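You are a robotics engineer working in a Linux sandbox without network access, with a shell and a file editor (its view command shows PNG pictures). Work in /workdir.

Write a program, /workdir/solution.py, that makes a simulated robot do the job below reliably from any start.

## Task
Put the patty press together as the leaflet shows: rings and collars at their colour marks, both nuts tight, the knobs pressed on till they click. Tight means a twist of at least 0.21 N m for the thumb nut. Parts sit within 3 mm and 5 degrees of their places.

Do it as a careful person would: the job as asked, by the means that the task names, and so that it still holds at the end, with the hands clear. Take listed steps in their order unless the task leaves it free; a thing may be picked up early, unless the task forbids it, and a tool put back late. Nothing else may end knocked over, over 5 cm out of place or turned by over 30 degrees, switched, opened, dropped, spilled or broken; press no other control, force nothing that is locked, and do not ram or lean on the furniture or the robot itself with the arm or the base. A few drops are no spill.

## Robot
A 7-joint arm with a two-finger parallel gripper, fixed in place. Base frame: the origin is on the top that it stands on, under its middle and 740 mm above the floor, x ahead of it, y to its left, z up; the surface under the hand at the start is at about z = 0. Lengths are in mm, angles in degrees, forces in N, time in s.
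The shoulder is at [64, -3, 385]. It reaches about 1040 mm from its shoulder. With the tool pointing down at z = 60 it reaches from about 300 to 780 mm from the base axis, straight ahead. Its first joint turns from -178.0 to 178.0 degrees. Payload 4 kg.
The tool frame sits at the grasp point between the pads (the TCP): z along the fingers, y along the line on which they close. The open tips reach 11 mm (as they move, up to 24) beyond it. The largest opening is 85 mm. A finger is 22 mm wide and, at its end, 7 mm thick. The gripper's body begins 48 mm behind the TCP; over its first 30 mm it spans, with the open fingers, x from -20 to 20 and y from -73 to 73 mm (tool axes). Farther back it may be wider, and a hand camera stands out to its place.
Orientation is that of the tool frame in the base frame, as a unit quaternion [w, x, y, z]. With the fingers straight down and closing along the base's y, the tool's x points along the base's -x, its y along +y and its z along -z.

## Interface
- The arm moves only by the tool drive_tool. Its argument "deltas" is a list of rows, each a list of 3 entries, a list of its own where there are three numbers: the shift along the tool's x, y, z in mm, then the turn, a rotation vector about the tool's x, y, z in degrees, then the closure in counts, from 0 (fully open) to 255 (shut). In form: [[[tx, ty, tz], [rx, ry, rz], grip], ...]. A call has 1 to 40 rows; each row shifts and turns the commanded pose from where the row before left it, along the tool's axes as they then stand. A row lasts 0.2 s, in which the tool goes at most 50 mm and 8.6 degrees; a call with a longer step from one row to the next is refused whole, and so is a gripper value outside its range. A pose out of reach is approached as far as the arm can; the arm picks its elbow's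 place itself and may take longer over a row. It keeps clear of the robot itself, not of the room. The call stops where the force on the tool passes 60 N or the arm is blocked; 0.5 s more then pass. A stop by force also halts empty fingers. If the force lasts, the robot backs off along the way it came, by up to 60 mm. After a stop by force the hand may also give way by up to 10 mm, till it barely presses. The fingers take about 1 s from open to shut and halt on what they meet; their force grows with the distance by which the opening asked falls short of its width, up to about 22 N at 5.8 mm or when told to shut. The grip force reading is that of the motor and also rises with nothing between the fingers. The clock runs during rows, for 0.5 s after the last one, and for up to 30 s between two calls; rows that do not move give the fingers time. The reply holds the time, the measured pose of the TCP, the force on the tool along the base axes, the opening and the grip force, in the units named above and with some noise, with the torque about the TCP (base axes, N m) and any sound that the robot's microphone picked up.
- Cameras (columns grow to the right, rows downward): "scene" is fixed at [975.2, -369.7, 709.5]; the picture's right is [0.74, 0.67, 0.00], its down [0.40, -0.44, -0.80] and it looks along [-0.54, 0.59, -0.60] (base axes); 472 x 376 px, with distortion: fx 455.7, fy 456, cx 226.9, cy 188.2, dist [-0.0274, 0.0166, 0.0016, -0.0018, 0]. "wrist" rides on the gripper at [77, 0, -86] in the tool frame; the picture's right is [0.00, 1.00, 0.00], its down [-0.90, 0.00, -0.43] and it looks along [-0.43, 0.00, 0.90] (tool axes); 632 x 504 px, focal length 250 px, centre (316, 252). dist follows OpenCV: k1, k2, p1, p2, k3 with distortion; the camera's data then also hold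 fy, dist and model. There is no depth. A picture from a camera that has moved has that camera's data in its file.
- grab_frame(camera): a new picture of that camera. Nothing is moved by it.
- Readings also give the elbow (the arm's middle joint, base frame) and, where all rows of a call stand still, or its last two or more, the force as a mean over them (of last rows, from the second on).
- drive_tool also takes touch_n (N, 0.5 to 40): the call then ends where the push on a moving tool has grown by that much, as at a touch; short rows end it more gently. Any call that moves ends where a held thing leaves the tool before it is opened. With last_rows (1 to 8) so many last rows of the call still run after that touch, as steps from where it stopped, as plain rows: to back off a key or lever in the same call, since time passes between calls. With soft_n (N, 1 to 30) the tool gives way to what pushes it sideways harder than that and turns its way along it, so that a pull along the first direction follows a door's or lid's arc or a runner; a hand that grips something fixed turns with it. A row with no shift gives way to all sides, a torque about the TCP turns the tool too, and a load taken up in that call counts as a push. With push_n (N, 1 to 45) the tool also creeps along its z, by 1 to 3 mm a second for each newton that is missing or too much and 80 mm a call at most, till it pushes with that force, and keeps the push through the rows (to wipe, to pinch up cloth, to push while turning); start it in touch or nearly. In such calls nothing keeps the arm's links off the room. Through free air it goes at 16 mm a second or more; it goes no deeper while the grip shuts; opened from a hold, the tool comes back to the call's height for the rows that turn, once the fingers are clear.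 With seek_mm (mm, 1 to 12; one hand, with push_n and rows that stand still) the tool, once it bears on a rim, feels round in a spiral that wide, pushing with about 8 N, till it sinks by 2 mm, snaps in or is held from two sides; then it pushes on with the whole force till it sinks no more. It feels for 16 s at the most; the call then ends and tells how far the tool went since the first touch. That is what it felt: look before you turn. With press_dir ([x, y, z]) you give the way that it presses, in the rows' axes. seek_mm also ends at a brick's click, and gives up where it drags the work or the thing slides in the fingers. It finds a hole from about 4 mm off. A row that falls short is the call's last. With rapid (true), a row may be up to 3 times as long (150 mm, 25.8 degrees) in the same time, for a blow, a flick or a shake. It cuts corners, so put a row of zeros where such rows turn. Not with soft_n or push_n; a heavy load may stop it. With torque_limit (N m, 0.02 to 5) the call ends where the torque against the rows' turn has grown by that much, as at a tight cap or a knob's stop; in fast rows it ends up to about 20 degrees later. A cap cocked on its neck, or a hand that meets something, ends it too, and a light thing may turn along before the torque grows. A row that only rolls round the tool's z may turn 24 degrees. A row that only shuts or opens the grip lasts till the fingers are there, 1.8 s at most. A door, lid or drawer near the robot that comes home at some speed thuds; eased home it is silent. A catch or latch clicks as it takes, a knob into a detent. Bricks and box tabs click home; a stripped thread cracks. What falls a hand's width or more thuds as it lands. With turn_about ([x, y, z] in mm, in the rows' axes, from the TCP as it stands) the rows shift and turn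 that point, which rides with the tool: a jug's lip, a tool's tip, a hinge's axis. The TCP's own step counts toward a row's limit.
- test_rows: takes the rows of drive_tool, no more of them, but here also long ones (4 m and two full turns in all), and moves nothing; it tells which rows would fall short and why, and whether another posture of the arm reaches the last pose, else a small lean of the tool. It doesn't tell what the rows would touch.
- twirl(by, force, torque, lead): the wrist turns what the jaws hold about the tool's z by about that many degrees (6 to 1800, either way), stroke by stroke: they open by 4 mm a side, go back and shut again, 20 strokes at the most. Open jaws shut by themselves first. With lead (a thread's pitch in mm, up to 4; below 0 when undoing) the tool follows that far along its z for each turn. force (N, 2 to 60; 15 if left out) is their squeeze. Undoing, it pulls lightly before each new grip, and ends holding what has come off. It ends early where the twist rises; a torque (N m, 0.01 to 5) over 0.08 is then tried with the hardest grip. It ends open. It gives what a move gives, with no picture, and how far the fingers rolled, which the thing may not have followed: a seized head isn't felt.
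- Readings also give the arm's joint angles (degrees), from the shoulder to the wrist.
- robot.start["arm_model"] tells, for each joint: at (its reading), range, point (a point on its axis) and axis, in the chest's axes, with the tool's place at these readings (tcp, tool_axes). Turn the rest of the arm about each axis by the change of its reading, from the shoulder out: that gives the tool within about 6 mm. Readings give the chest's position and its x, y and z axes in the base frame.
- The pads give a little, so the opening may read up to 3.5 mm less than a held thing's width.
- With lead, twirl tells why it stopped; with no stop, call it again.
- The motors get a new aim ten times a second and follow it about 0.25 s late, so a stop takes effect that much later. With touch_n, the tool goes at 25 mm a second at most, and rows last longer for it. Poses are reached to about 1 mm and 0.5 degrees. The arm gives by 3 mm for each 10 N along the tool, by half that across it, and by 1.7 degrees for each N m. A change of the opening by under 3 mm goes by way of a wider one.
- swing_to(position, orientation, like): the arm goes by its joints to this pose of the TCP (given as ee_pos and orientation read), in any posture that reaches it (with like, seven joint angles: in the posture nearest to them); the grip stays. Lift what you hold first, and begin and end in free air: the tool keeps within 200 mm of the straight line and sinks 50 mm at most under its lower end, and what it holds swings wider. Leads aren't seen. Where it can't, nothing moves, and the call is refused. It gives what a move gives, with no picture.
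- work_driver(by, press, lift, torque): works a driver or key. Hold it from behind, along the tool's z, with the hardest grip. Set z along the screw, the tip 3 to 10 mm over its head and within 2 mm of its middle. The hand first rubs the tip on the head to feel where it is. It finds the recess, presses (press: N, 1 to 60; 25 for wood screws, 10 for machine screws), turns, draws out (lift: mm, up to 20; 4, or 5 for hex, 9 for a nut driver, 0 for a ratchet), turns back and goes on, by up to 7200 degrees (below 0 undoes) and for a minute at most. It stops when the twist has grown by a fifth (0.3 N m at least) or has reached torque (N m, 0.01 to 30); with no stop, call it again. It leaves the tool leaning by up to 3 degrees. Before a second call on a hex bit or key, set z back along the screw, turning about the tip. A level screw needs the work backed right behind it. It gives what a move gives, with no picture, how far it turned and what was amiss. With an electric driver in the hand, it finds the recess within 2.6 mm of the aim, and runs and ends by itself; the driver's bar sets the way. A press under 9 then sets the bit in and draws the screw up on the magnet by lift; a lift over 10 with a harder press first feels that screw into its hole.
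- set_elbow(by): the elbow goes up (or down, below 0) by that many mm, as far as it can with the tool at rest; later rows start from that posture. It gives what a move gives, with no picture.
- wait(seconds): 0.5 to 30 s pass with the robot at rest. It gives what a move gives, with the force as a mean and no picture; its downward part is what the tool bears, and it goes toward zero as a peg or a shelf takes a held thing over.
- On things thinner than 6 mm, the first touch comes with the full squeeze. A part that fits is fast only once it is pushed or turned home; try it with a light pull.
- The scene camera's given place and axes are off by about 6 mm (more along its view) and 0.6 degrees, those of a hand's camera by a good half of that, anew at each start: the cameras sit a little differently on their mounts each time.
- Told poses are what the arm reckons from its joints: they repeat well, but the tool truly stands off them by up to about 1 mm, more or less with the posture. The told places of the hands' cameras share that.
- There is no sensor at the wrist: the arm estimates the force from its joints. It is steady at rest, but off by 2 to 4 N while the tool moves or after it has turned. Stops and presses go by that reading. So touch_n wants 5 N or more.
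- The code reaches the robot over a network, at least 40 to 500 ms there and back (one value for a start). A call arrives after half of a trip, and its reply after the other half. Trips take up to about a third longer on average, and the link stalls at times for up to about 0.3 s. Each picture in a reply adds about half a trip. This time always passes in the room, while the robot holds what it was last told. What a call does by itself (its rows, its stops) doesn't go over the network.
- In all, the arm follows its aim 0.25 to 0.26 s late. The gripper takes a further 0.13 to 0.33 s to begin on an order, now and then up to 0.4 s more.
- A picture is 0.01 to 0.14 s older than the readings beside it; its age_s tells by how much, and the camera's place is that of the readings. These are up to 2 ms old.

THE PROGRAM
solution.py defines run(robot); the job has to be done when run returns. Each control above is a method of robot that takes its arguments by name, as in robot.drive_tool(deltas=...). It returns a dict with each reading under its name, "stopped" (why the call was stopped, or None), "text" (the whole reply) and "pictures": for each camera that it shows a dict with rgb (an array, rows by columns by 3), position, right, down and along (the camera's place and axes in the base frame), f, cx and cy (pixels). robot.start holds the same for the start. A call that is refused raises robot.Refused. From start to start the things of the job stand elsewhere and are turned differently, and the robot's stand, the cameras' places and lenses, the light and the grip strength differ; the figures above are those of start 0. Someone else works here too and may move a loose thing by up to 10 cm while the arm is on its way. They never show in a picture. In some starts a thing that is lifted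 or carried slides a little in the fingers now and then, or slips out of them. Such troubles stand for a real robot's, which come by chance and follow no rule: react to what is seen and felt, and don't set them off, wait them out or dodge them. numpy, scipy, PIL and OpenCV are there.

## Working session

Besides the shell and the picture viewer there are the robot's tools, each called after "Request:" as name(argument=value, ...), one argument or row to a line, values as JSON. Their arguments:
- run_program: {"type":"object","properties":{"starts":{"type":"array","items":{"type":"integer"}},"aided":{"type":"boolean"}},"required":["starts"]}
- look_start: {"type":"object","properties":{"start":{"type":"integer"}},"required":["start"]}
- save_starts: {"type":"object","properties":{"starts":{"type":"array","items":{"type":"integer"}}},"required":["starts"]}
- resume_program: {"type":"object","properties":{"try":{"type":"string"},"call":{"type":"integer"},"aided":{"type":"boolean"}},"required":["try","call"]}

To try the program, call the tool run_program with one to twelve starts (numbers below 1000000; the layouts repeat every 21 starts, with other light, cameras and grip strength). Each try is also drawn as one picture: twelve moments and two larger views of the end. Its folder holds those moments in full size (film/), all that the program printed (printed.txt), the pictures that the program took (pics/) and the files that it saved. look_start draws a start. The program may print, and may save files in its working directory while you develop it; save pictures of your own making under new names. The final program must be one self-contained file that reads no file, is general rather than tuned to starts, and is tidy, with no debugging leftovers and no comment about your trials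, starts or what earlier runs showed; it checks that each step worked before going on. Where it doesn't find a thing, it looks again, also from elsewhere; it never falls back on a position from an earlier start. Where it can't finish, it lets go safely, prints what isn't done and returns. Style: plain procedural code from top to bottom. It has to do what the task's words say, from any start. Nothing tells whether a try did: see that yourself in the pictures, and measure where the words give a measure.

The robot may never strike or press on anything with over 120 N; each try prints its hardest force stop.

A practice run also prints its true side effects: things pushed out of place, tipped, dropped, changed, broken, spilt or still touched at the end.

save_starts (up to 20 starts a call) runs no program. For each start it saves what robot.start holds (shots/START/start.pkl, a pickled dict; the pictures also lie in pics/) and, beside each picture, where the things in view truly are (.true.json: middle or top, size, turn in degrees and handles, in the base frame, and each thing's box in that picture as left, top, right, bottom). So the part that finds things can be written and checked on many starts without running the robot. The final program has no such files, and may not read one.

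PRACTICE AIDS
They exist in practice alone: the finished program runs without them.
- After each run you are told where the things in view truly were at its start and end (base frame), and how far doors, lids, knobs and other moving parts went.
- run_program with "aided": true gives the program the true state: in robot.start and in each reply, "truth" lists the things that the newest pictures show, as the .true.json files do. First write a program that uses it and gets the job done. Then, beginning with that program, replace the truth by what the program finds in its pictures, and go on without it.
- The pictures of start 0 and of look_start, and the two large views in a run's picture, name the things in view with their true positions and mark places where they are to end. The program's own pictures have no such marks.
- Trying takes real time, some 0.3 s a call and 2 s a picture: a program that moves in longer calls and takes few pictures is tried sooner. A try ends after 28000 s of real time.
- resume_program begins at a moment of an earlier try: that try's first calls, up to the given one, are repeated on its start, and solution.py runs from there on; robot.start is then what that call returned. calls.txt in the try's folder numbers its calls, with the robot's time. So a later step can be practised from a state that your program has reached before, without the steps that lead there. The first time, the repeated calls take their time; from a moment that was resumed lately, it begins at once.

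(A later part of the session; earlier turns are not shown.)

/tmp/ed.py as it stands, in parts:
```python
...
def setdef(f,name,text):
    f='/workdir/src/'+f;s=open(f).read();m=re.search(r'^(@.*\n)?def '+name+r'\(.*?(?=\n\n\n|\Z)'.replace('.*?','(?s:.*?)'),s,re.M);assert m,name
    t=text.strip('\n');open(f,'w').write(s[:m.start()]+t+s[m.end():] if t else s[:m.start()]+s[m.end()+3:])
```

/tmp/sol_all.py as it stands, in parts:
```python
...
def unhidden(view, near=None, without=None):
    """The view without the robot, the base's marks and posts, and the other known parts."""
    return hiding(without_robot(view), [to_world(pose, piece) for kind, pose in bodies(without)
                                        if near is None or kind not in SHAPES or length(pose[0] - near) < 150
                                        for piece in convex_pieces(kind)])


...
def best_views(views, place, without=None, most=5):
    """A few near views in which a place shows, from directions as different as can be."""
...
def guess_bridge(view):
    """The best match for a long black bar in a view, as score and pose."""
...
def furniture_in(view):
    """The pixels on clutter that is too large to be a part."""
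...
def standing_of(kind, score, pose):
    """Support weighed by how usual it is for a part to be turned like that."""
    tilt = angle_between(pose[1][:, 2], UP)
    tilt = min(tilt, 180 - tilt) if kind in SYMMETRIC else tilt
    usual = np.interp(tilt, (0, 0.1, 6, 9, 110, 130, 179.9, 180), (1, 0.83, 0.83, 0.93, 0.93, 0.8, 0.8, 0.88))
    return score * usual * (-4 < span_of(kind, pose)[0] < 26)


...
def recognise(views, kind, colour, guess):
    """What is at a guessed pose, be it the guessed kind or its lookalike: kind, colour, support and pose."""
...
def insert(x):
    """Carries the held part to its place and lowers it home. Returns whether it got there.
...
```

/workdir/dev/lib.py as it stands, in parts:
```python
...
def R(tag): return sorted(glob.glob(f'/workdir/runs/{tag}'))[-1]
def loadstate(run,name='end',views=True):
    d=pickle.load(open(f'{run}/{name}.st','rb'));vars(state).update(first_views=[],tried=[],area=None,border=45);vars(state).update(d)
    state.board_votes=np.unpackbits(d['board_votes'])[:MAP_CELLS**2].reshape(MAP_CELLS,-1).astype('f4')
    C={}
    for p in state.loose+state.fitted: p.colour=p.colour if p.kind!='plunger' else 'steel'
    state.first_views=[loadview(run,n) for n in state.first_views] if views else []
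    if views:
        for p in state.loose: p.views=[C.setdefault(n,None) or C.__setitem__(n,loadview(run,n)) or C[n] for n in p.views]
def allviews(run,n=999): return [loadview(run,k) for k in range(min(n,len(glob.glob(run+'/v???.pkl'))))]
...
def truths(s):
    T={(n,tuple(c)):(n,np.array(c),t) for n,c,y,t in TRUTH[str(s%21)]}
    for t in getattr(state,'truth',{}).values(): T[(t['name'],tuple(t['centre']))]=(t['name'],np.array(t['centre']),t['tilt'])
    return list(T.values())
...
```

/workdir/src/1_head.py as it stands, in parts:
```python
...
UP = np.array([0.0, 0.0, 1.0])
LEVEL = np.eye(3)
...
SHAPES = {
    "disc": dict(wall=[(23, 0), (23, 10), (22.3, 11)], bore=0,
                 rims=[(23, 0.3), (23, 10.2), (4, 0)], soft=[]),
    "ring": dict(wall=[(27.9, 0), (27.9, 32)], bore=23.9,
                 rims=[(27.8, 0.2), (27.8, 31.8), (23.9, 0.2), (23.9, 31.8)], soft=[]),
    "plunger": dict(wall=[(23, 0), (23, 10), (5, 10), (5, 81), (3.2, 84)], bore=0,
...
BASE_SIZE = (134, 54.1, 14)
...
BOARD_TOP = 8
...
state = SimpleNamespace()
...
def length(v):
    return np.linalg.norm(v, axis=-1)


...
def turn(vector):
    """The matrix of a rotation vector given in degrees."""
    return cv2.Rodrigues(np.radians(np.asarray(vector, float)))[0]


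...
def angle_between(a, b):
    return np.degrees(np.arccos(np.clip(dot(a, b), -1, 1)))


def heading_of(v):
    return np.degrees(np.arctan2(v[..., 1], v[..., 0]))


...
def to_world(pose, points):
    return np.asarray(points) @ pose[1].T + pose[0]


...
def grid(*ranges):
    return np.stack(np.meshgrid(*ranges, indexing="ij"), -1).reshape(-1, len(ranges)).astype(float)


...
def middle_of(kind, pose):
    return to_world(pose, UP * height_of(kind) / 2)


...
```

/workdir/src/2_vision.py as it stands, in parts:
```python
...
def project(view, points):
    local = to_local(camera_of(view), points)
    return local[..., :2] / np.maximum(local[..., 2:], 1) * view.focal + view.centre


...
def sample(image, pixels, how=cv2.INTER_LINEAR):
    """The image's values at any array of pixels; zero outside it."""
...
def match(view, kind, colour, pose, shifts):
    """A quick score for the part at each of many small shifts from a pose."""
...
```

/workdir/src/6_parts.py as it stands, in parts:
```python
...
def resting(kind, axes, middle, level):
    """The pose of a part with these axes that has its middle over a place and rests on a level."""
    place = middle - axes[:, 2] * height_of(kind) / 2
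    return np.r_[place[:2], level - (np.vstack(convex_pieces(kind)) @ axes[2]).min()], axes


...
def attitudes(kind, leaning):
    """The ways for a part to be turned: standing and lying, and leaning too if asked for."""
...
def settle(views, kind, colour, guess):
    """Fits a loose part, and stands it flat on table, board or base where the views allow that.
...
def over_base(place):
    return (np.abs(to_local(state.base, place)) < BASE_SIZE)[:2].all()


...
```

```bash
cd /workdir && cat mk.sh lg.sh dev/debug.py dev/drop.py dev/lib.py dev/ed.py dev/par.sh dev/t8.py dev/t13.py dev/t14.py dev/near.py; nproc; free -g
```

```text
#!/bin/bash
cd /workdir; cat src/[0-9]*.py dev/debug.py "$@" > solution.py; python -m pyflakes solution.py 2>/dev/null; python -m py_compile solution.py
#!/bin/bash
# lg.sh run from to  (calls)
awk -F'[/ ]' -v a=$2 -v b=$3 '$2>=a && $2<=b' /workdir/runs/$1/log.txt | grep -v ' look ' | sed -E 's/ +/ /g; s/\[ /[/g; s/ \]/]/g; s/\. / /g; s/\.\]/]/g' | cut -c1-${4:-170}

# ======== DEV ONLY ========
import pickle as _pk, time as _time
np.set_printoptions(precision=1, suppress=True, linewidth=200)
cv2.setNumThreads(1)
_D = dict(n=0, t=0, calls=0, truth={})
_log = open('log.txt', 'w', buffering=1)
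def _L(*a): print(f"{_D['t']:.0f}/{_D['calls']}", *a, file=_log)
class _Robot:
    def __init__(s, r): s.r = r; s.start = r.start; s.Refused = r.Refused
    def __getattr__(s, name):
        def call(**kw):
            try: r = getattr(s.r, name)(**kw)
            except s.Refused as e: _L('  REFUSED', name, e, kw if name != 'drive_tool' else ''); raise
            _D['calls'] += 1; _D['last'] = r; _D['t'] = r.get('time_s', _D['t'])
            for t in r.get('truth') or []: _D['truth'][(t['name'], tuple(t['centre']))] = t
            if name == 'swing_to':
                _L('  swing', np.array(r['ee_pos']).round(), np.round(r['joint angles']).astype(int), 'dq', int(np.abs(np.array(kw['like']) - r['joint angles']).max()), r['stopped'] or '', r.get('heard') or '', 'w', r['gripper_width'])
            elif name != 'grab_frame':
                _L('  ' + name[:5], np.array(r['ee_pos']), 'F', np.array(r['force']), 'w', r['gripper_width'], 'j', np.round(r['joint angles'])[[0, 6]], (r['stopped'] or '')[:70], r.get('heard') or '', r.get('fingers rolled') or '')
            return r
        return call
_look = look
def look():
    v = _look(); p = dict(_D['last']['pictures']['wrist']); p['rgb'] = cv2.imencode('.png', p['rgb'])[1]
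    v.n = _D['n']; _D['n'] += 1
    _pk.dump(dict(picture=p, tool=v.tool, opening=state.opening, truth=_D['last'].get('truth'), mount=state.mount), open(f'v{v.n:03d}.pkl', 'wb'))
    _L('  look', v.n)
    return v
_begin = begin
def begin(robot): _begin(_Robot(robot))
def _dump(name):
    strip = lambda p: p and SimpleNamespace(**{k: ([v.n for v in x] if k == 'views' else x) for k, x in vars(p).items()})
    d = {k: x for k, x in vars(state).items() if k not in ('robot',)}; d['first_views'] = [v.n for v in state.first_views]
    d['loose'] = [strip(p) for p in state.loose]; d['fitted'] = [strip(p) for p in state.fitted]; d['held'] = strip(state.held)
    d['board_votes'] = np.packbits(state.board_votes > 0); d['truth'] = _D['truth']; d['calls'] = _D['calls']
    _pk.dump(d, open(name + '.st', 'wb'))
def _wrap(name, pre=None, post=None):
    f = globals()[name]
    def g(*a, **k):
        x = pre(*a, **k) if pre else None
        r = f(*a, **k)
        if post: post(r, x, *a)
        return r
    globals()[name] = g
_tilt = lambda pose: round(float(angle_between(pose[1][:, 2], UP)), 1)
_P = lambda p: f'{p.kind} {p.pose[0]} t{_tilt(p.pose)} s{p.score:.2f}'
_E = []
def _ev(s): _E.append(f"{s}@{_D['calls']}"); _L('!!', s)
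def _put(kind, colour, x): _L('== PUT', kind, colour, x, f'cpu {_time.process_time():.0f}'); _dump(f"c{_D['calls']}")
_wrap('put_in', _put)
_wrap('tighten', lambda p: (_L('== TIGHTEN'), _dump(f"c{_D['calls']}")))
_wrap('pick_up', lambda m: _L('pick', _P(m.part), f'cost {m.cost:.0f} lean', m.grip.lean, 'w', m.grip.width, 'to', m.targets[0][0], _tilt((0, m.targets[1][0]))), lambda r, x, m: r or _ev('pickfail ' + m.part.kind))
_wrap('sight_again', lambda p: p.pose, lambda r, x, p: _L('sight', r, _P(p), 'd', p.pose[0] - x[0]))
_wrap('follow_held', lambda v: (state.held.pose, state.held.score), lambda r, x, v: (_L('held', r, _P(state.held), f'was {x[1]:.2f} d', state.held.pose[0] - x[0][0]), length(state.held.pose[0] - x[0][0]) > 1 and _ev(f'slid {state.held.kind} {state.held.pose[0] - x[0][0]}')))
_wrap('follow_base', lambda v: state.base, lambda r, x, v: (_L('base', r, 'd', state.base[0][:2] - x[0][:2], f'{turn_vector(state.base[1] @ x[1].T)[2]:.2f}'), r or _ev('nobase')))
_wrap('check_fitted', None, lambda r, x, p, *a: (_L('fitted', r, _P(p)), r or _ev('notfitted ' + p.kind)))
_wrap('insert', lambda x: _D['calls'], lambda r, x, *a: (r or _ev('insertfail'), r and _D['calls'] - x > 12 and _ev(f"retry {state.held.kind} {_D['calls'] - x}"), _L('foot', held_pose()[0], _tilt(held_pose()))))
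_wrap('search', lambda *a, **k: _D['n'], lambda r, x, *a: (_L('searched', missing(), *map(_P, state.loose[-2:])), _ev(f"search{_D['n'] - x}{[k for k, _ in missing()] or ''}")))
_wrap('press_home', lambda k: 'snap' in state.heard or _ev('nosnap'))
_wrap('next_move', None, lambda r, x, *a: r or _ev('nomove'))
_wrap('set_down', None, lambda r, x, *a: _ev(f'setdown {r}'))
_wrap('travel', None, lambda r, x, *a: r or _ev('travelfail'))
def _end(*a):
    look(); _dump('end'); print(len(state.fitted), 'fitted; cpu', round(_time.process_time()), '|', '; '.join(_E)[:900])
_wrap('run', None, _end)

# ======== DEV ONLY: drops some parts on purpose, to practise recovery ========
_rng = None; _dropped = set(); _co = carry_over
def carry_over(x):
    global _rng
    _rng = _rng or np.random.default_rng(int(abs(state.mount[0]).sum() * 1e4))
    kind = state.held.kind; key = (kind, x); first = key not in _dropped; _dropped.add(key)
    way = first and _rng.random() < _PDROP.get(kind, .3) and best_put(seats(kind, x))
    if way:
        start = present_posture(); f = _rng.uniform(.3, 1)
        mid = start + (way[0] - start) * f
        pose = tuple(a[0] for a in arm_at(mid[None])[2])
        pts = to_world(pose, load_points(12.))
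        if stand_gap(pts).min() > 50 and pts[:, 2].min() > 125 and travel(mid):
            d = unit((state.base[0] - state.tool[0]) * [1, 1, 0]) @ state.tool[1] * 12; g = counts_for(GRIPS[kind][0] + 14)
            r = [0, _rng.uniform(-5, 5) * (.2 if kind == 'bridge' else 1), 0]
            note(state.robot.drive_tool(deltas=[[d.tolist(), r, g]] * 5 + [[(-d).tolist(), [-a for a in r], g]] * 5 + [[[0, 0, 0], [0, 0, 0], 255]]))
            state.aim = state.tool; _ev('DROP ' + kind); return None
    return _co(x)
_PDROP = dict(bridge=.5, nut=.5, knob=.4)
import glob,pickle,time,json,sys
src=''.join(open(f).read() for f in sorted(glob.glob('/workdir/src/[0-9]*.py')))
open('/tmp/sol_all.py','w').write(src)
exec(compile(src,'/tmp/sol_all.py','exec'))
from PIL import Image
np.set_printoptions(precision=2,suppress=True,linewidth=160)
CAM_AX=Rotation.from_euler('xyz',[-25.47,0,90],degrees=True).as_matrix()
state.mount=(np.array([76.6,0,-86.6]),CAM_AX)
def oldview(f):
    d=pickle.load(open(f,'rb'));v=make_view(d,(d['ee_pos'],camera_axes(d)@CAM_AX.T),d['width']);return v
def crop(view,kind,pose,size=236,margin=1.35,text='',gam=.75):
    P,_,sk=model(kind,pose,camera_of(view)[0]);u=project(view,P);c=(u.min(0)+u.max(0))/2;r=max((u.max(0)-u.min(0)).max()/2*margin,15)
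    s=size/2/r;M=np.array([[s,0,size/2-s*c[0]],[0,s,size/2-s*c[1]]])
    im=(255*(cv2.warpAffine(view.smooth,M,(size,size),flags=cv2.INTER_CUBIC).clip(0,255)/255)**gam).astype('uint8')
    for q,ok in zip(u*s+M[:,2],shows(view,P)): cv2.circle(im,(int(q[0]*8),int(q[1]*8)),8,(255,0,255) if ok else (0,255,255),-1,cv2.LINE_AA,3)
    cv2.putText(im,text,(2,12),0,.42,(0,0,0),3);cv2.putText(im,text,(2,12),0,.42,(255,255,0),1)
    return im
def sheet(ims,cols=8,out='/workdir/pics/a.png'):
    ims=list(ims)
    while len(ims)%cols: ims.append(ims[0]*0)
    Image.fromarray(np.vstack([np.hstack(ims[i:i+cols]) for i in range(0,len(ims),cols)])).save(out)

def loadview(run,n):
    d=pickle.load(open(f'{run}/v{n:03d}.pkl','rb'));p=d['picture'];p['rgb']=cv2.imdecode(p['rgb'],1)
    v=make_view(p,d['tool'],d['opening']);v.n=n;v.truth=d['truth'];return v
def R(tag): return sorted(glob.glob(f'/workdir/runs/{tag}'))[-1]
def loadstate(run,name='end',views=True):
    d=pickle.load(open(f'{run}/{name}.st','rb'));vars(state).update(first_views=[],tried=[],area=None,border=45);vars(state).update(d)
    state.board_votes=np.unpackbits(d['board_votes'])[:MAP_CELLS**2].reshape(MAP_CELLS,-1).astype('f4')
    C={}
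    for p in state.loose+state.fitted: p.colour=p.colour if p.kind!='plunger' else 'steel'
    state.first_views=[loadview(run,n) for n in state.first_views] if views else []
    if views:
        for p in state.loose: p.views=[C.setdefault(n,None) or C.__setitem__(n,loadview(run,n)) or C[n] for n in p.views]
def allviews(run,n=999): return [loadview(run,k) for k in range(min(n,len(glob.glob(run+'/v???.pkl'))))]
def mapim(V=()):
    H=height_maps()[2];im=cv2.applyColorMap((np.sqrt(H.clip(0,300)/300)*255).astype('uint8'),cv2.COLORMAP_TURBO)[...,::-1].copy()
    g=grid(np.arange(MAP_CELLS),np.arange(MAP_CELLS))*CELL+MAP_CORNER;o=overreach(g).reshape(H.shape);im[(o>0)&(o<3)]=200
    f=lambda p:tuple(int(i) for i in cells_of(p)[::-1])
    for v in V: cv2.line(im,f(v.tool[0]),f(camera_of(v)[0]),(255,255,255));cv2.putText(im,str(v.n),f(v.tool[0]),0,.4,(255,255,255))
    return im
TRUTH=json.load(open('/workdir/dev/truth.json'))
def truths(s):
    T={(n,tuple(c)):(n,np.array(c),t) for n,c,y,t in TRUTH[str(s%21)]}
    for t in getattr(state,'truth',{}).values(): T[(t['name'],tuple(t['centre']))]=(t['name'],np.array(t['centre']),t['tilt'])
    return list(T.values())
def nearest_truth(s,kind,pose):
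    m=middle_of(kind,pose);n,c,t=min(truths(s),key=lambda e:length((e[1]-m)[:2]));return (n.split()[-1],(m-c).round(1),t) if length((c-m)[:2])<20 else None
def desc(s,p): 
    x=nearest_truth(s,p.kind,p.pose);t=angle_between(p.pose[1][:,2],UP)
    return f"{p.kind[:4]} {p.score:.2f} "+(f't{t:.0f} ' if t>.1 else '')+(f'{middle_of(p.kind,p.pose).round()}' if x is None else (f'e{length(x[1]):.1f}'+(f'(t{x[2]})' if x[2] else '') if x[0]==p.kind else 'WRONG '+x[0]))
import re,sys
def rep(f,a,b,n=1):
    f='/workdir/src/'+f;s=open(f).read();assert s.count(a)>=1,(f,a);assert n!=1 or s.count(a)==1,('many',a);open(f,'w').write(s.replace(a,b))
def setdef(f,name,text):
    f='/workdir/src/'+f;s=open(f).read();m=re.search(r'^(@.*\n)?def '+name+r'\(.*?(?=\n\n\n|\Z)'.replace('.*?','(?s:.*?)'),s,re.M);assert m,name
    t=text.strip('\n');open(f,'w').write(s[:m.start()]+t+s[m.end():] if t else s[:m.start()]+s[m.end()+3:])
#!/bin/bash
# usage: par.sh script args...  (splits args over two processes)
s=$1; shift; a=(); b=(); i=0
for x in "$@"; do if (( i < ($#+1)/2 )); then a+=($x); else b+=($x); fi; i=$((i+1)); done
export OMP_NUM_THREADS=1 OPENBLAS_NUM_THREADS=1
python $s "${a[@]}" > /tmp/o1 2>&1 & python $s "${b[@]}" > /tmp/o2 2>&1; wait; cat /tmp/o1 /tmp/o2
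from lib import *
class Done(Exception): pass
for s in map(int,sys.argv[1:]):
    r=R(f'01[56]_start{s}');loadstate(r,views=False);state.loose=[];state.fitted=[];state.clutter=np.zeros((0,3));V=allviews(r,27);t=time.time()
    for k in range(0,len(V)):
        if 35<length(V[k].tool[0]-V[k+1].tool[0])<45: break
    V=V[k:];n=[0]
    def look_twice():
        if n[0]+2>len(V): raise Done
        n[0]+=2;note_room(*V[n[0]-2:n[0]]);return V[n[0]-2:n[0]]
    import lib;lib.travel=lib.best_lookout=lambda *a:None;lib.look_twice=look_twice
    try: search(missing(),sum([look_twice() for _ in range(4)],[]))
    except Done: print('ran out',end=' ')
    D=[desc(s,p) for p in state.loose]
    print(s,n,len(V),f'{time.time()-t:.0f}s',missing(),'min %.2f'%min(p.score for p in state.loose),' | '.join(d for d in D if ' t' in d or 'WR' in d or any(f' e{k}' in d for k in range(2,10))),flush=True)
    for p in state.loose: p.views=[v.n for v in p.views]
    d=pickle.load(open(r+'/end.st','rb'));d.update(loose=state.loose,mount=state.mount,base=state.base,clutter=state.clutter);pickle.dump(d,open(r+'/re.st','wb'))
from lib import *
for s in map(int,sys.argv[1:]):
    r=R(f'01[56]_start{s}');loadstate(r,'re',views=False);out=[];t=time.time();drop_parts_from_clutter();state.area=free_area()
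    for kind,colour,x in steps_left():
        T=seats(kind,x);m=next_move(loose_parts(kind,colour),T);part=m.part if m else loose_parts(kind,colour)[0]
        if not m or m.cost>18: out.append(kind[:2]+(f'{m.cost:.0f}L{m.grip.lean}'+('' if m.targets is T else f'>{angle_between(m.targets[1][0][:,2],UP):.0f}') if m else f'NONE{part.pose[0].round()}'))
        if m: state.joints=m.joints
        forget(part);part.pose=seat_of(kind,x);state.fitted.append(part)
    print(s,f'{time.time()-t:.0f}s',*out,flush=True)
# planner for dropped attitudes
from lib import *
loadstate(R('018_start106'),'c31',False);state.area=free_area();rng=np.random.default_rng(1)
for kind,tilt in [('disc',180),('disc',90),('nut',180),('nut',90),('knob',180),('knob',66),('plunger',104),('ring',90),('bridge',0),('bridge',90)]:
    out=[]
    for spot in ([250,0,0],[-230,200,0],[650,0,0]):
        p=SimpleNamespace(kind=kind,colour='x',pose=resting(kind,turn(UP*rng.uniform(0,360))@turn([tilt,0,0]),np.array(spot,float),0));state.loose.append(p);t=time.time()
        m=next_move([p],seats(kind,0))
        out.append((f'c{m.cost:.0f} L{m.grip.lean}w{m.grip.width} to{angle_between(m.targets[1][0][:,2],UP):.0f}' if m else 'NO')+f' {time.time()-t:.0f}s');forget(p)
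    print(kind,tilt,' | '.join(out),flush=True)
# near.py RUN x y from to [n] : crops of the best views round a place
from lib import *
run=R(sys.argv[1]);loadstate(run,'end',False);p=np.array([float(sys.argv[2]),float(sys.argv[3]),15]);rad=float(sys.argv[6]) if len(sys.argv)>6 else 130
V=[loadview(run,n) for n in range(int(sys.argv[4]),int(sys.argv[5]),2)]
ring=p+circle(rad,0,20)[:,:3]
V=sorted([v for v in V if shows(without_robot(v),ring).mean()>.4 and shows(v,p)],key=lambda v:length(camera_of(v)[0]-p))[:3]
ims=[]
for v in V:
    u=project(v,ring);c=project(v,p);r=np.median(length(u-c))*1.1;s=200/r;M=np.array([[s,0,200-s*c[0]],[0,s,200-s*c[1]]])
    im=(255*(cv2.warpAffine(v.smooth,M,(400,400),flags=cv2.INTER_CUBIC).clip(0,255)/255)**.8).astype('uint8');cv2.putText(im,str(v.n),(2,14),0,.5,(255,255,0),1);ims.append(im)
sheet(ims,3)
2
               total        used        free      shared  buff/cache   available
Mem:               3           0           3           0           0           3
Swap:              0           0           0
```

```bash
cd /workdir && ./mk.sh && cd dev && (OMP_NUM_THREADS=1 OPENBLAS_NUM_THREADS=1 nohup sh -c 'python t14.py > /tmp/t14.txt 2>&1; python t8.py 0 1 2 3 4 5 6 7 8 9 10 11 12 13 14 15 16 17 18 19 20 > /tmp/t8.txt 2>&1' >/dev/null 2>&1 &)
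```

```text
(no output)
```

Request:
run_program(
  starts=[117,114,124,118],
  aided=true,
)

```text
start 117: the program ran to its end; ended at 985 s after 525 calls; force stops 0; side effects: none; picture: runs/020_start117/film.png
truly, at the start (base frame, mm): press base middle [105.0, 320.0, 49.0], turned 139.0 degrees; red mould ring middle [-70.0, 439.0, 16.0], turned 12.0 degrees; press plunger middle [-310.0, 73.0, 42.0], turned 179.0 degrees; red stem collar middle [282.0, 525.0, 11.0], turned -164.0 degrees; mould disc middle [-107.0, 295.0, 14.0], turned 163.0 degrees; yellow mould ring middle [-329.0, 211.0, 24.0], turned 87.0 degrees; press plunger middle [-321.0, 327.0, 50.0], turned -171.0 degrees; yellow stem collar middle [286.0, 617.0, 15.0], turned 29.0 degrees; mould disc middle [-1.0, 279.0, 6.0], turned 139.0 degrees; green mould ring middle [-184.0, 249.0, 24.0], turned -25.0 degrees; press plunger middle [-33.0, 524.0, 42.0], turned 61.0 degrees; green stem collar middle [232.0, 479.0, 11.0], turned 140.0 degrees; spacer sleeve middle [47.0, 539.0, 29.0], turned 53.0 degrees; spacer sleeve middle [367.0, 534.0, 29.0], turned 80.0 degrees; press bridge middle [283.0, 742.0, 25.0], turned 135.0 degrees; plunger knob middle [180.0, 536.0, 21.0], turned -25.0 degrees
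truly, at the end (base frame, mm): press base middle [105.0, 320.0, 49.0], turned 139.0 degrees; red mould ring middle [157.0, 276.0, 30.0], turned 78.0 degrees; press plunger middle [52.0, 365.0, 67.0], turned 89.0 degrees; red stem collar middle [156.0, 276.0, 89.0], turned 172.0 degrees; yellow mould ring middle [104.0, 320.0, 30.0], turned 23.0 degrees; press plunger middle [104.0, 320.0, 67.0], turned 174.0 degrees; yellow stem collar middle [104.0, 320.0, 89.0], turned 114.0 degrees; green mould ring middle [53.0, 365.0, 30.0], turned -155.0 degrees; press plunger middle [156.0, 275.0, 67.0], turned 56.0 degrees; green stem collar middle [53.0, 365.0, 89.0], turned 42.0 degrees; spacer sleeve middle [194.0, 241.0, 43.0], turned -18.0 degrees; spacer sleeve middle [14.0, 399.0, 43.0], turned 73.0 degrees; press bridge middle [104.0, 319.0, 77.0], turned 139.0 degrees; plunger knob middle [156.0, 275.0, 111.0], turned 14.0 degrees; plunger knob middle [104.0, 320.0, 111.0], turned 6.0 degrees; plunger knob middle [52.0, 365.0, 111.0], turned 53.0 degrees
The press is put together.
20 fitted; cpu 116 | search8@34; slid disc [-0.3 -0.1 -2.4]@46; pickfail plunger@162; search0@167; setdown True@200; search0@205; travelfail@267; insertfail@267; search2@276

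start 114: the program ran to its end; ended at 867 s after 461 calls; force stops 0; side effects: none; picture: runs/020_start114/film.png
truly, at the start (base frame, mm): press base middle [496.0, 18.0, 49.0], turned -40.0 degrees; red mould ring middle [332.0, 159.0, 24.0], turned 40.0 degrees; press plunger middle [153.0, 362.0, 42.0], turned -27.0 degrees; red stem collar middle [563.0, -261.0, 15.0], turned 52.0 degrees; mould disc middle [330.0, -82.0, 6.0], turned 178.0 degrees; yellow mould ring middle [260.0, 253.0, 24.0], turned -158.0 degrees; press plunger middle [287.0, -7.0, 42.0], turned -131.0 degrees; yellow stem collar middle [604.0, -283.0, 15.0], turned -60.0 degrees; mould disc middle [449.0, -133.0, 6.0], turned 179.0 degrees; green mould ring middle [339.0, 307.0, 24.0], turned -147.0 degrees; press plunger middle [409.0, 234.0, 50.0], turned -56.0 degrees; green stem collar middle [500.0, -174.0, 7.0], turned -75.0 degrees; spacer sleeve middle [768.0, -361.0, 10.0], turned 40.0 degrees; spacer sleeve middle [711.0, -216.0, 37.0], turned -57.0 degrees; press bridge middle [743.0, -283.0, 25.0], turned 45.0 degrees; plunger knob middle [583.0, -173.0, 21.0], turned -45.0 degrees
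truly, at the end (base frame, mm): press base middle [496.0, 18.0, 49.0], turned -40.0 degrees; red mould ring middle [445.0, 62.0, 30.0], turned 36.0 degrees; press plunger middle [550.0, -25.0, 67.0], turned -121.0 degrees; red stem collar middle [444.0, 62.0, 89.0], turned 84.0 degrees; yellow mould ring middle [497.0, 18.0, 30.0], turned -171.0 degrees; press plunger middle [497.0, 18.0, 67.0], turned -161.0 degrees; yellow stem collar middle [497.0, 19.0, 89.0], turned 8.0 degrees; green mould ring middle [549.0, -25.0, 30.0], turned -133.0 degrees; press plunger middle [444.0, 62.0, 67.0], turned -104.0 degrees; green stem collar middle [549.0, -24.0, 89.0], turned -96.0 degrees; spacer sleeve middle [589.0, -59.0, 43.0], turned 63.0 degrees; spacer sleeve middle [404.0, 95.0, 43.0], turned -7.0 degrees; press bridge middle [496.0, 19.0, 77.0], turned 140.0 degrees; plunger knob middle [497.0, 18.0, 111.0], turned -3.0 degrees; plunger knob middle [444.0, 62.0, 111.0], turned 32.0 degrees; plunger knob middle [550.0, -25.0, 111.0], turned -48.0 degrees
The press is put together.
20 fitted; cpu 61 | search6@30; setdown True@220; search0@225

start 124: the program ran to its end; ended at 958 s after 483 calls; force stops 0; side effects: none; picture: runs/020_start124/film.png
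truly, at the start (base frame, mm): press base middle [403.0, 133.0, 49.0], turned -87.0 degrees; mould disc middle [-172.0, 449.0, 6.0], turned -67.0 degrees; red mould ring middle [237.0, 332.0, 16.0], turned -26.0 degrees; press plunger middle [-151.0, 262.0, 42.0], turned -22.0 degrees; red stem collar middle [606.0, 159.0, 11.0], turned 173.0 degrees; mould disc middle [-48.0, 437.0, 14.0], turned -168.0 degrees; yellow mould ring middle [-52.0, 320.0, 24.0], turned 0.0 degrees; press plunger middle [42.0, 394.0, 50.0], turned 70.0 degrees; yellow stem collar middle [649.0, 216.0, 15.0], turned -3.0 degrees; mould disc middle [113.0, 374.0, 14.0], turned -83.0 degrees; green mould ring middle [35.0, 320.0, 24.0], turned 0.0 degrees; press plunger middle [252.0, 216.0, 42.0], turned 158.0 degrees; green stem collar middle [568.0, 172.0, 12.0], turned 5.0 degrees; spacer sleeve middle [801.0, 350.0, 29.0], turned 82.0 degrees; spacer sleeve middle [805.0, 395.0, 10.0], turned -93.0 degrees; press bridge middle [728.0, 317.0, 25.0], turned 87.0 degrees
truly, at the end (base frame, mm): press base middle [403.0, 133.0, 49.0], turned -87.0 degrees; red mould ring middle [399.0, 201.0, 30.0], turned -26.0 degrees; press plunger middle [406.0, 65.0, 67.0], turned -121.0 degrees; red stem collar middle [399.0, 201.0, 89.0], turned 153.0 degrees; yellow mould ring middle [403.0, 132.0, 30.0], turned -164.0 degrees; press plunger middle [399.0, 201.0, 67.0], turned 1.0 degrees; yellow stem collar middle [402.0, 133.0, 89.0], turned -54.0 degrees; green mould ring middle [406.0, 65.0, 30.0], turned -145.0 degrees; press plunger middle [403.0, 133.0, 67.0], turned 147.0 degrees; green stem collar middle [407.0, 65.0, 89.0], turned 33.0 degrees; spacer sleeve middle [397.0,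 253.0, 43.0], turned -23.0 degrees; spacer sleeve middle [409.0, 13.0, 43.0], turned -9.0 degrees; press bridge middle [403.0, 132.0, 77.0], turned 93.0 degrees; plunger knob middle [399.0, 201.0, 111.0], turned -8.0 degrees; plunger knob middle [403.0, 133.0, 111.0], turned -54.0 degrees; plunger knob middle [406.0, 65.0, 111.0], turned 128.0 degrees
The press is put together.
20 fitted; cpu 72 | search8@34; travelfail@147; insertfail@147; search0@152; setdown True@236; search0@241; slid collar [-1.1  0.1  3.1]@371; setdown True@374; search0@379

start 118: the program ran to its end; ended at 782 s after 430 calls; force stops 0; side effects: none; picture: runs/020_start118/film.png
truly, at the start (base frame, mm): press base middle [365.0, 282.0, 49.0], turned -93.0 degrees; mould disc middle [-143.0, 347.0, 6.0], turned -75.0 degrees; red mould ring middle [97.0, 436.0, 24.0], turned 12.0 degrees; press plunger middle [-93.0, 452.0, 50.0], turned 166.0 degrees; red stem collar middle [607.0, 201.0, 15.0], turned -67.0 degrees; mould disc middle [101.0, 356.0, 14.0], turned -4.0 degrees; yellow mould ring middle [-53.0, 342.0, 24.0], turned 141.0 degrees; press plunger middle [-19.0, 442.0, 50.0], turned -70.0 degrees; yellow stem collar middle [658.0, 182.0, 15.0], turned -170.0 degrees; mould disc middle [321.0, 102.0, 6.0], turned 6.0 degrees; green mould ring middle [35.0, 320.0, 24.0], turned 0.0 degrees; press plunger middle [257.0, 244.0, 42.0], turned 138.0 degrees; green stem collar middle [542.0, 189.0, 15.0], turned -137.0 degrees; spacer sleeve middle [812.0, 282.0, 29.0], turned 62.0 degrees; spacer sleeve middle [672.0, 385.0, 37.0], turned -141.0 degrees; press bridge middle [725.0, 325.0, 25.0], turned 90.0 degrees
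truly, at the end (base frame, mm): press base middle [365.0, 282.0, 49.0], turned -93.0 degrees; red mould ring middle [369.0, 350.0, 30.0], turned -56.0 degrees; press plunger middle [362.0, 214.0, 67.0], turned 26.0 degrees; red stem collar middle [369.0, 350.0, 89.0], turned -62.0 degrees; yellow mould ring middle [365.0, 283.0, 30.0], turned 19.0 degrees; press plunger middle [365.0, 282.0, 67.0], turned -161.0 degrees; yellow stem collar middle [366.0, 283.0, 89.0], turned 169.0 degrees; green mould ring middle [362.0, 215.0, 30.0], turned -130.0 degrees; press plunger middle [369.0, 350.0, 67.0], turned 162.0 degrees; green stem collar middle [362.0, 215.0, 89.0], turned -131.0 degrees; spacer sleeve middle [358.0, 162.0, 43.0], turned -32.0 degrees; spacer sleeve middle [371.0, 402.0, 43.0], turned -93.0 degrees; press bridge middle [365.0, 281.0, 77.0], turned 87.0 degrees; plunger knob middle [365.0, 282.0, 111.0], turned -35.0 degrees; plunger knob middle [369.0, 350.0, 111.0], turned 51.0 degrees; plunger knob middle [362.0, 214.0, 111.0], turned -4.0 degrees
The press is put together.
20 fitted; cpu 55 | search6@30; nobase@218; nobase@224
```

```bash
cd /workdir; cat /tmp/t14.txt /tmp/t8.txt; ./lg.sh 020_start117 156 168; echo; ./lg.sh 020_start117 260 278; echo; ./lg.sh 020_start124 140 153; echo; ./lg.sh 020_start118 214 226
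```

```text
disc 180 c69 L125w46 to82 2s | c67 L125w46 to82 2s | c66 L125w46 to82 2s
disc 90 c37 L90w46 to40 2s | c41 L45w46 to0 1s | c35 L45w46 to0 1s
nut 180 c69 L125w29.3 to82 2s | c67 L125w29.3 to82 2s | c67 L125w29.3 to82 2s
nut 90 c34 L77w29.3 to40 1s | c67 L90w29.3 to40 2s | c45 L24w29.3 to0 0s
knob 180 c66 L135w30.5 to82 2s | c66 L125w30.5 to82 2s | c65 L125w30.5 to82 2s
knob 66 c12 L24w30.5 to0 0s | c71 L65w30.5 to0 2s | c45 L24w30.5 to0 0s
plunger 104 c47 L55w10 to0 4s | c69 L55w10 to0 1s | c42 L45w10 to0 3s
ring 90 c38 L24w56 to0 0s | c45 L24w56 to0 0s | c41 L24w56 to0 0s
bridge 0 c23 L15w32 to0 0s | c25 L7w32 to0 0s | c9 L0w32 to0 0s
bridge 90 NO 1s | NO 1s | c49 L90w10 to60 1s
0 [16] 16 47s [] min 0.58 
1 [14] 14 29s [] min 0.57 knob 0.77 e2.5 | knob 0.78 e2.5 | brid 0.75 e2.7 | nut 0.64 e2.6 | coll 0.71 t30 e3.0(t30) | coll 0.78 e2.3 | disc 0.73 e2.3 | plun 0.63 e2.7
2 [16] 26 39s [] min 0.53 plun 0.57 t20 e1.4(t21) | brid 0.60 e2.8
3 [20] 20 39s [] min 0.56 plun 0.59 e2.1 | coll 0.65 t29 e0.9(t31) | nut 0.59 t38 [576. 481.  12.]
4 [20] 26 53s [] min 0.55 coll 0.69 t30 e0.8(t30) | ring 0.74 t15 e0.3(t16)
5 [14] 14 24s [] min 0.58 nut 0.63 t39 [496. 423.  11.]
6 [16] 16 26s [] min 0.55 
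7 [20] 20 60s [] min 0.60 ring 0.79 t9 e0.8(t10)
ran out 8 [26] 26 55s [('bridge', 'black')] min 0.57 nut 0.66 t42 [503. 474.  11.]
9 [16] 16 47s [] min 0.53 brid 0.65 e2.1 | slee 0.67 t90 e2.1(t90)
10 [16] 16 31s [] min 0.58 
11 [16] 18 45s [] min 0.52 coll 0.55 t90 e1.6(t90) | plun 0.64 t16 e1.1(t17)
12 [16] 16 37s [] min 0.52 coll 0.68 t30 e0.4(t30) | coll 0.65 t29 e0.6(t30)
13 [12] 16 30s [] min 0.50 
14 [16] 24 28s [] min 0.59 coll 0.68 t92 e0.6(t90)
15 [24] 26 60s [] min 0.56 
16 [16] 26 30s [] min 0.62 nut 0.73 t9 [447. 480.   9.] | plun 0.63 t19 e1.3(t20)
17 [16] 16 28s [] min 0.58 ring 0.76 t10 e1.1(t11) | plun 0.61 t12 e0.9(t13)
18 [16] 16 31s [] min 0.56 slee 0.69 t65 e0.7(t65) | knob 0.65 t67 e0.9(t67)
19 [18] 18 53s [] min 0.59 coll 0.61 t90 e0.7(t90) | coll 0.73 t32 e0.9(t33) | slee 0.59 t87 e2.8(t90)
20 [16] 16 32s [] min 0.54 slee 0.71 e2.1 | ring 0.65 e2.3
270/156 drive [157 276.2 106.6] F [-0.2 -0.8 -1.9] w 22.9 j [70 12] 
272/157 drive [156.5 275.6 170] F [0.7 1 -4.9] w 22.9 j [69 12] 
272/158 base True d [0.3 0.2] -0.03
272/158 fitted True plunger [-68.6 -1.1 25] t0.0 s0.55
272/158 == PUT plunger steel 0 cpu 56
272/158 pick plunger [-321.6 326.8 8] t0.0 s0.62 cost 14 lean 24 w 10 to [105.9 320.6 25] 0.0
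280/159 swing [-316 327 223] [87 52 -67 106 47 40 18] dq 2 w 22.9
280/160 sight True plunger [-320.8 326.6 8] t0.0 s0.67 d [0.8 -0.3 0]
281/161 drive [-315.3 327.3 128.5] F [0.3 3.8 -3.4] w 22.9 j [93 11] 
281/162 sight False plunger [-321.4 326.8 8] t0.0 s0.33 d [-0.6 0.2 -0]
281/162 !! pickfail plunger
283/163 drive [-314.6 326.6 171.9] F [-0.4 3 -4.6] w 22.9 j [90 14] 
284/164 drive [-314.8 326.7 171.9] F [0.1 4 -3.2] w 69.5 j [90 14] 
286/166 drive [-309.3 287.9 171.7] F [-1.4 3.9 -2.7] w 69.5 j [92 8] 
286/167 searched [] plunger [-310.9 72 -0] t0.0 s0.66 plunger [-321.1 326.7 8] t0.0 s0.62
286/167 !! search0
286/167 pick plunger [-321.1 326.7 8] t0.0 s0.62 cost 13 lean 24 w 10 to [105.9 320.6 25] 0.0
298/168 swing [-315 328 224] [87 52 -66 106 46 39 20] dq 3 w 69.5

463/260 sight True bridge [283 742.7 19.9] t0.0 s0.71 d [-0.3 -0.9 0.9]
465/261 drive [288.2 737.9 65.2] F [3.1 -2.4 -1.3] w 43.7 j [64 -101] 
465/262 sight True bridge [282.6 742.9 20.2] t0.0 s0.74 d [-0.4 0.1 0.3]
468/263 drive [288.6 737.4 42.6] F [-0.9 -0.2 0.5] w 43.7 j [64 -100] 
469/264 drive [288.5 737.3 42.4] F [-1 0.3 0.3] w 31.9 j [64 -100] 
471/266 drive [288.3 737.4 172.7] F [1 0.3 -2.7] w 31.9 j [64 -105] thud 
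472/267 swing [288 738 171] [64 77 0 18 -23 78 -105] dq 49 the held thing left the tool; the commanded pose is now the measured one w 0.0
472/267 !! travelfail
472/267 !! insertfail
472/267 foot [282.4 743.4 148.7] 0.2
474/268 drive [288.5 737.6 170.7] F [-0.6 0.7 -0.1] w 44.1 j [64 -105] 
475/269 drive [288.5 737.6 170.6] F [-0.4 0.1 -0.2] w 69.9 j [64 -105] 
477/271 drive [260 709.5 170.5] F [-0.3 2.1 -1.2] w 69.9 j [64 -101] 
481/273 swing [295 642 200] [76 58 12 52 -9 66 -111] dq 1 w 69.9
482/275 drive [267.2 613.7 195.8] F [0.5 2.6 -0.4] w 69.9 j [78 -112] 
482/276 searched [] collar [286 617.3 8] t0.0 s0.73 bridge [284.2 743.6 19.3] t0.0 s0.70
482/276 !! search2
482/276 pick bridge [284.2 743.6 19.3] t0.0 s0.70 cost 19 lean 24 w 32 to [104.1 320.5 72] 0.0
487/277 swing [290 738 167] [64 76 0 20 -23 76 -106] dq 0 w 69.9
487/278 sight True bridge [284 743.5 19.5] t0.0 s0.74 d [-0.2 -0.1 0.2]

250/140 sight True plunger [251.4 214.7 0] t0.0 s0.75 d [0.4 -0.7 0]
252/141 drive [251.6 214.4 117.7] F [-0.8 0.3 -0.9] w 22.0 j [48 14] 
252/142 sight True plunger [251.9 214.6 0] t0.0 s0.68 d [0.4 -0.1 -0]
255/143 drive [251.6 214.6 82.7] F [-0.3 -0.4 1.1] w 22.0 j [48 14] 
257/144 drive [251.6 214.6 82.7] F [-0.7 0 1.2] w 9.9 j [48 14] 
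259/146 drive [251.3 215.1 228.2] F [0 0.2 -1.6] w 9.9 j [46 14] 
261/147 swing [399 199 228] [30 25 0 112 0 43 28] dq 0 the held thing left the tool; the commanded pose is now the measured one thud w 0.0
261/147 !! travelfail
261/147 !! insertfail
261/147 foot [399.7 199.2 145] 0.3
263/148 drive [399.2 199 227.6] F [-0.2 -0.4 -0.9] w 22.0 j [30 28] 
265/149 drive [399.3 199.1 227.5] F [0 -0.4 -0.8] w 70.4 j [30 28] 
267/151 drive [433.1 177.2 228] F [0.5 0.4 0.9] w 70.4 j [25 33] 
267/152 searched [] sleeve [776.4 395.5 8] t90.0 s0.67 plunger [302.6 216.4 -0] t0.0 s0.61
267/152 !! search0
267/152 pick plunger [42.5 393.4 8] t0.0 s0.62 cost 2 lean 0 w 10 to [399.2 199.2 25] 0.0
271/153 swing [42 393 227] [65 31 -38 111 26 47 0] dq 1 w 70.4

343/214 drive [805.9 282.9 203.5] F [0.9 0.2 -0.5] w 19.6 j [26 -38] 
349/215 swing [359 168 205] [54 35 18 107 6 58 -143] dq 1 w 19.6
349/216 held True sleeve [-19.1 0 56.3] t156.0 s0.84 was 0.84 d [0 -0 0]
349/216 base True d [0.3 -0.9] -0.05
350/217 drive [359.7 167.3 164.7] F [0 0.4 1] w 19.6 j [54 -143] 
350/218 base False d [0 0] 0.00
350/218 !! nobase
350/218 held True sleeve [-19 -0 56.3] t156.0 s0.84 was 0.84 d [0 -0 0]
352/219 drive [359.9 167.4 161.2] F [-0.7 -1 -0.2] w 19.6 j [53 -144] 
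360/220 drive [359.6 167.3 73.7] F [0.5 0 1] w 19.6 j [53 -144] 
361/221 drive [359.7 167.5 73.2] F [-0.4 0.8 0.9] w 19.6 j [53 -144] stopped in row 3: the force on the tool changed by as much as was aske 
361/221 foot [358.3 162.1 14.1] 0.1
363/222 drive [359.5 167.6 73.1] F [-0.3 0.6 0.4] w 31.6 j [53 -144] 
364/223 drive [359.4 167.8 172.2] F [0.3 0.3 -2.4] w 31.6 j [55 -142] 
364/224 base False d [0 0] 0.00
364/224 !! nobase
364/224 fitted True sleeve [119.6 -0.1 14] t0.0 s0.54
364/224 == PUT bridge black 0 cpu 44
364/224 pick bridge [725.3 325.5 19.9] t0.0 s0.70 cost 8 lean 7 w 32 to [365.2 281.6 72] 0.0
369/225 swing [726 323 169] [23 76 3 15 -9 86 -112] dq 2 w 31.6
369/226 sight True bridge [725.6 325.6 19.9] t0.0 s0.75 d [0.3 0 0.1]
```

```bash
cd /workdir/dev && cat > t19.py <<'E'
from lib import *
import lib
s=8;r=R(f'01[56]_start{s}');loadstate(r,'re',views=False);V=allviews(r,27)
print([t for t in truths(s) if 'bridge' in t[0]])
for k in range(0,len(V)):
    if 35<length(V[k].tool[0]-V[k+1].tool[0])<45: break
V=V[k:]
for v in V[::1]:
    sc,g=guess_bridge(unhidden(v))
    if sc>.2:
        W=best_views(V,to_world(g,UP*8));x=recognise(W,'bridge','black',g) if len(W)>1 else None
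        print(v.n,round(sc,2),g[0],heading_of(g[1][:,0]).round(),[w.n for w in W],x and (round(x[2],2),x[3][0],angle_between(x[3][1][:,2],UP).round(1),standing_of('bridge',*x[2:]), np.mean([sample(furniture_in(view), project(view, to_world(x[3], UP * 8))) for view in W])))
E
python t19.py
```

```text
[('press bridge', array([725., 325.,  25.]), 0)]
1 0.61 [341.88 453.39  20.  ] 0.0 [3, 5, 1, 7, 4] (np.float64(0.12), array([356.05, 455.72,  -0.  ]), np.float64(0.0), np.float64(0.12029487296645433), np.float64(0.0))
2 0.4 [287.22 457.68  20.  ] 171.0 [3, 1, 6, 4, 7] (np.float64(0.13), array([276.39, 446.95,   8.  ]), np.float64(0.0), np.float64(0.12613347475839762), np.float64(0.0))
3 0.57 [329.2  450.99  20.  ] 0.0 [3, 1, 5, 7, 4] (np.float64(0.12), array([335.3 , 455.89,  15.37]), np.float64(0.0), np.float64(0.12464907694664584), np.float64(0.0))
4 0.58 [332.2  448.78  20.  ] 0.0 [3, 5, 1, 7, 4] (np.float64(0.11), array([344.58, 456.4 ,   0.  ]), np.float64(0.0), np.float64(0.10663407366837681), np.float64(0.0))
5 0.48 [350.97 515.81  20.  ] 0.0 [4, 1, 6, 3, 24] (np.float64(0.08), array([346.94, 524.32,  16.78]), np.float64(0.0), np.float64(0.07971643355897952), np.float64(0.8))
6 0.61 [351.59 452.32  20.  ] 0.0 [4, 1, 6, 3, 7] (np.float64(0.13), array([358.37, 446.49,   8.  ]), np.float64(0.0), np.float64(0.1315982510916981), np.float64(0.0))
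7 0.55 [367.74 446.88  20.  ] 0.0 [4, 6, 1, 3, 7] (np.float64(0.16), array([357.15, 446.55,  16.24]), np.float64(0.0), np.float64(0.15840925744668985), np.float64(0.0))
8 0.47 [307.97 445.48  20.  ] 177.0 [3, 1, 6, 4, 7] (np.float64(0.13), array([329.37, 455.74,   0.  ]), np.float64(0.0), np.float64(0.12605846728579462), np.float64(0.0))
9 0.76 [721.46 323.25  20.  ] 90.0 [17, 25, 9, 4, 18] (np.float64(0.77), array([724.87, 325.35,  20.13]), np.float64(0.0), np.float64(0.7653804667219248), np.float64(0.0))
10 0.56 [717.35 285.6   20.  ] 93.0 [18, 26, 9, 4, 17] (np.float64(0.16), array([724.78, 314.89,  20.13]), np.float64(0.0), np.float64(0.16127758638110445), np.float64(0.0))
11 0.52 [124.99 529.32  20.  ] 177.0 [14, 11, 22, 23, 21] (np.float64(0.14), array([147.54, 516.15,   0.  ]), np.float64(0.0), np.float64(0.14281848587572862), np.float64(1.0))
12 0.56 [135.9  533.93  20.  ] 0.0 [11, 14, 22, 23, 21] (np.float64(0.1), array([146.02, 540.23,   8.  ]), np.float64(0.0), np.float64(0.10174628132914826), np.float64(1.0))
13 0.4 [ -4.84 537.47  20.  ] 171.0 [14, 11, 22, 20, 21] (np.float64(0.13), array([ 18.78, 527.2 ,   0.  ]), np.float64(0.0), np.float64(0.1286729112523789), np.float64(1.0))
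14 0.44 [  0.58 480.17  20.  ] 0.0 [14, 22, 19, 13, 21] (np.float64(0.1), array([-11.61, 483.28,  14.46]), np.float64(0.0), np.float64(0.09515962727168069), np.float64(0.0))
15 0.75 [108.64  32.74  20.  ] 90.0 [16, 15, 10] (np.float64(0.21), array([100.16,  34.99,   0.  ]), np.float64(0.0), np.float64(0.20933404348096019), np.float64(0.0))
16 0.8 [109.51  34.7   20.  ] 90.0 [16, 15, 10] (np.float64(0.21), array([101.51,  34.42,  -0.  ]), np.float64(0.0), np.float64(0.21250443668300834), np.float64(0.0))
17 0.96 [725.29 327.45  20.  ] 90.0 [17, 25, 9, 18, 26] (np.float64(0.18), array([724.59, 319.89,  11.75]), np.float64(0.0), np.float64(0.18046112810647938), np.float64(0.0))
18 0.98 [724.38 328.52  20.  ] 90.0 [17, 25, 9, 18, 26] (np.float64(0.16), array([727.32, 318.29,   8.  ]), np.float64(0.0), np.float64(0.16381413367006017), np.float64(0.0))
19 0.54 [-98.7  480.22  20.  ] 0.0 [14, 19, 12, 22, 13] (np.float64(0.11), array([-73.81, 488.78,   0.  ]), np.float64(0.0), np.float64(0.10923287479985723), np.float64(0.0))
20 0.57 [-48.95 481.86  20.  ] 0.0 [14, 12, 19, 22, 13] (np.float64(0.12), array([-47.37, 484.16,   8.  ]), np.float64(0.0), np.float64(0.11895506438650888), np.float64(0.0))
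21 0.53 [ 11.22 480.99  20.  ] 177.0 [14, 11, 22, 19, 13] (np.float64(0.1), array([ 20.79, 480.75,   8.  ]), np.float64(0.0), np.float64(0.09768076670561324), np.float64(0.0))
22 0.52 [  8.53 482.38  20.  ] 177.0 [14, 11, 22, 19, 13] (np.float64(0.09), array([ 20.62, 480.46,   8.  ]), np.float64(0.0), np.float64(0.09156790919190941), np.float64(0.0))
23 0.53 [286.53 489.25  20.  ] 0.0 [3, 1, 5, 4, 7] (np.float64(0.11), array([277.95, 478.61,   8.  ]), np.float64(0.0), np.float64(0.10544309245563066), np.float64(0.4))
24 0.47 [292.6  491.74  20.  ] 0.0 [3, 1, 5, 4, 7] (np.float64(0.08), array([324.07, 479.48,  17.15]), np.float64(0.0), np.float64(0.07661494864752239), np.float64(0.4))
25 0.93 [724.66 330.87  20.  ] 90.0 [17, 25, 9, 18, 26] (np.float64(0.16), array([727.36, 318.01,   8.  ]), np.float64(0.0), np.float64(0.15919337785888324), np.float64(0.0))
26 0.91 [724.36 332.72  20.  ] 90.0 [17, 25, 9, 18, 26] (np.float64(0.76), array([724.78, 325.28,  20.28]), np.float64(0.0), np.float64(0.7615196314810796), np.float64(0.0))
```

```bash
cd /workdir/dev && cat > /tmp/e.py <<'E'
import sys;sys.path.insert(0,'/workdir/dev')
from ed import *
setdef('6_parts.py','pin_down','''
def pin_down(views, kind, colour, guess):
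    """Searches round a guessed pose for the one that all views bear out best. Returns support and pose."""
    middle = middle_of(kind, guess)
    near = np.arange(-9, 9.1, 1.5)
    if kind == "bridge":
        heading = heading_of(guess[1][:, 0])
        levels, shifts = (4, 17), grid(np.arange(-30, 31, 2), 1.3 * near, (-3.5, 3.5)) @ turn(UP * heading).T
        rounds = [[turn(UP * (heading + change)) for change in range(-3, 4)] + [guess[1]],
                  [turn(UP * (heading + change)) @ turn([0, pitch, 0]) @ turn([side, 0, 0]) for change in range(-4, 5, 2)
                   for pitch in (0, -4, 4, -9, 9, -15, 15, -22, 22) for side in (0, -25, 25, 90)]]
    else:
        levels, shifts = [0], grid(near, near, [0, 4, BOARD_TOP] + [BASE_SIZE[2]] * int(over_base(middle)))
        rounds = [[LEVEL, guess[1]], attitudes(kind, True)]
    best = 0.0, guess
    for turns in rounds:
        found = []
        for axes, level in product(turns, levels):
            pose = resting(kind, axes, middle + (kind == "plunger") * 34 * (axes - guess[1])[:, 2], level)
            scores = sum(match(view, kind, colour, pose, shifts) for view in views[:3])
            found.append((scores.max(), (pose[0] + shifts[scores.argmax()], axes)))
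        found = [settle(views, kind, colour, pose) for _, pose in sorted(found, key=lambda entry: -entry[0])[:6]]
        best = max(found + [best], key=lambda entry: standing_of(kind, *entry))
        if best[0] < 0.27 and (kind in SHAPES or not state.first_views) or best[0] > 0.6 and best[1][1][2, 2] > 0.999999:
            break
    return best
''')
E
python /tmp/e.py; python t19.py | grep -E '^(9|10|17|18|25|26) '
```

```text
9 0.76 [721.46 323.25  20.  ] 90.0 [17, 25, 9, 4, 18] (np.float64(0.77), array([724.87, 325.35,  20.13]), np.float64(0.0), np.float64(0.7653386453990288), np.float64(0.0))
10 0.56 [717.35 285.6   20.  ] 93.0 [18, 26, 9, 4, 17] (np.float64(0.38), array([724.8 , 257.43,  20.12]), np.float64(0.0), np.float64(0.38128367163045523), np.float64(0.0))
17 0.96 [725.29 327.45  20.  ] 90.0 [17, 25, 9, 18, 26] (np.float64(0.76), array([724.78, 325.28,  20.28]), np.float64(0.0), np.float64(0.7619024899435841), np.float64(0.0))
18 0.98 [724.38 328.52  20.  ] 90.0 [17, 25, 9, 18, 26] (np.float64(0.76), array([724.78, 325.27,  20.28]), np.float64(0.0), np.float64(0.7634392680850082), np.float64(0.0))
25 0.93 [724.66 330.87  20.  ] 90.0 [17, 25, 9, 18, 26] (np.float64(0.76), array([724.78, 325.28,  20.28]), np.float64(0.0), np.float64(0.7640175148384201), np.float64(0.0))
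26 0.91 [724.36 332.72  20.  ] 90.0 [17, 25, 9, 18, 26] (np.float64(0.76), array([724.78, 325.27,  20.28]), np.float64(0.0), np.float64(0.7635332912898481), np.float64(0.0))
```

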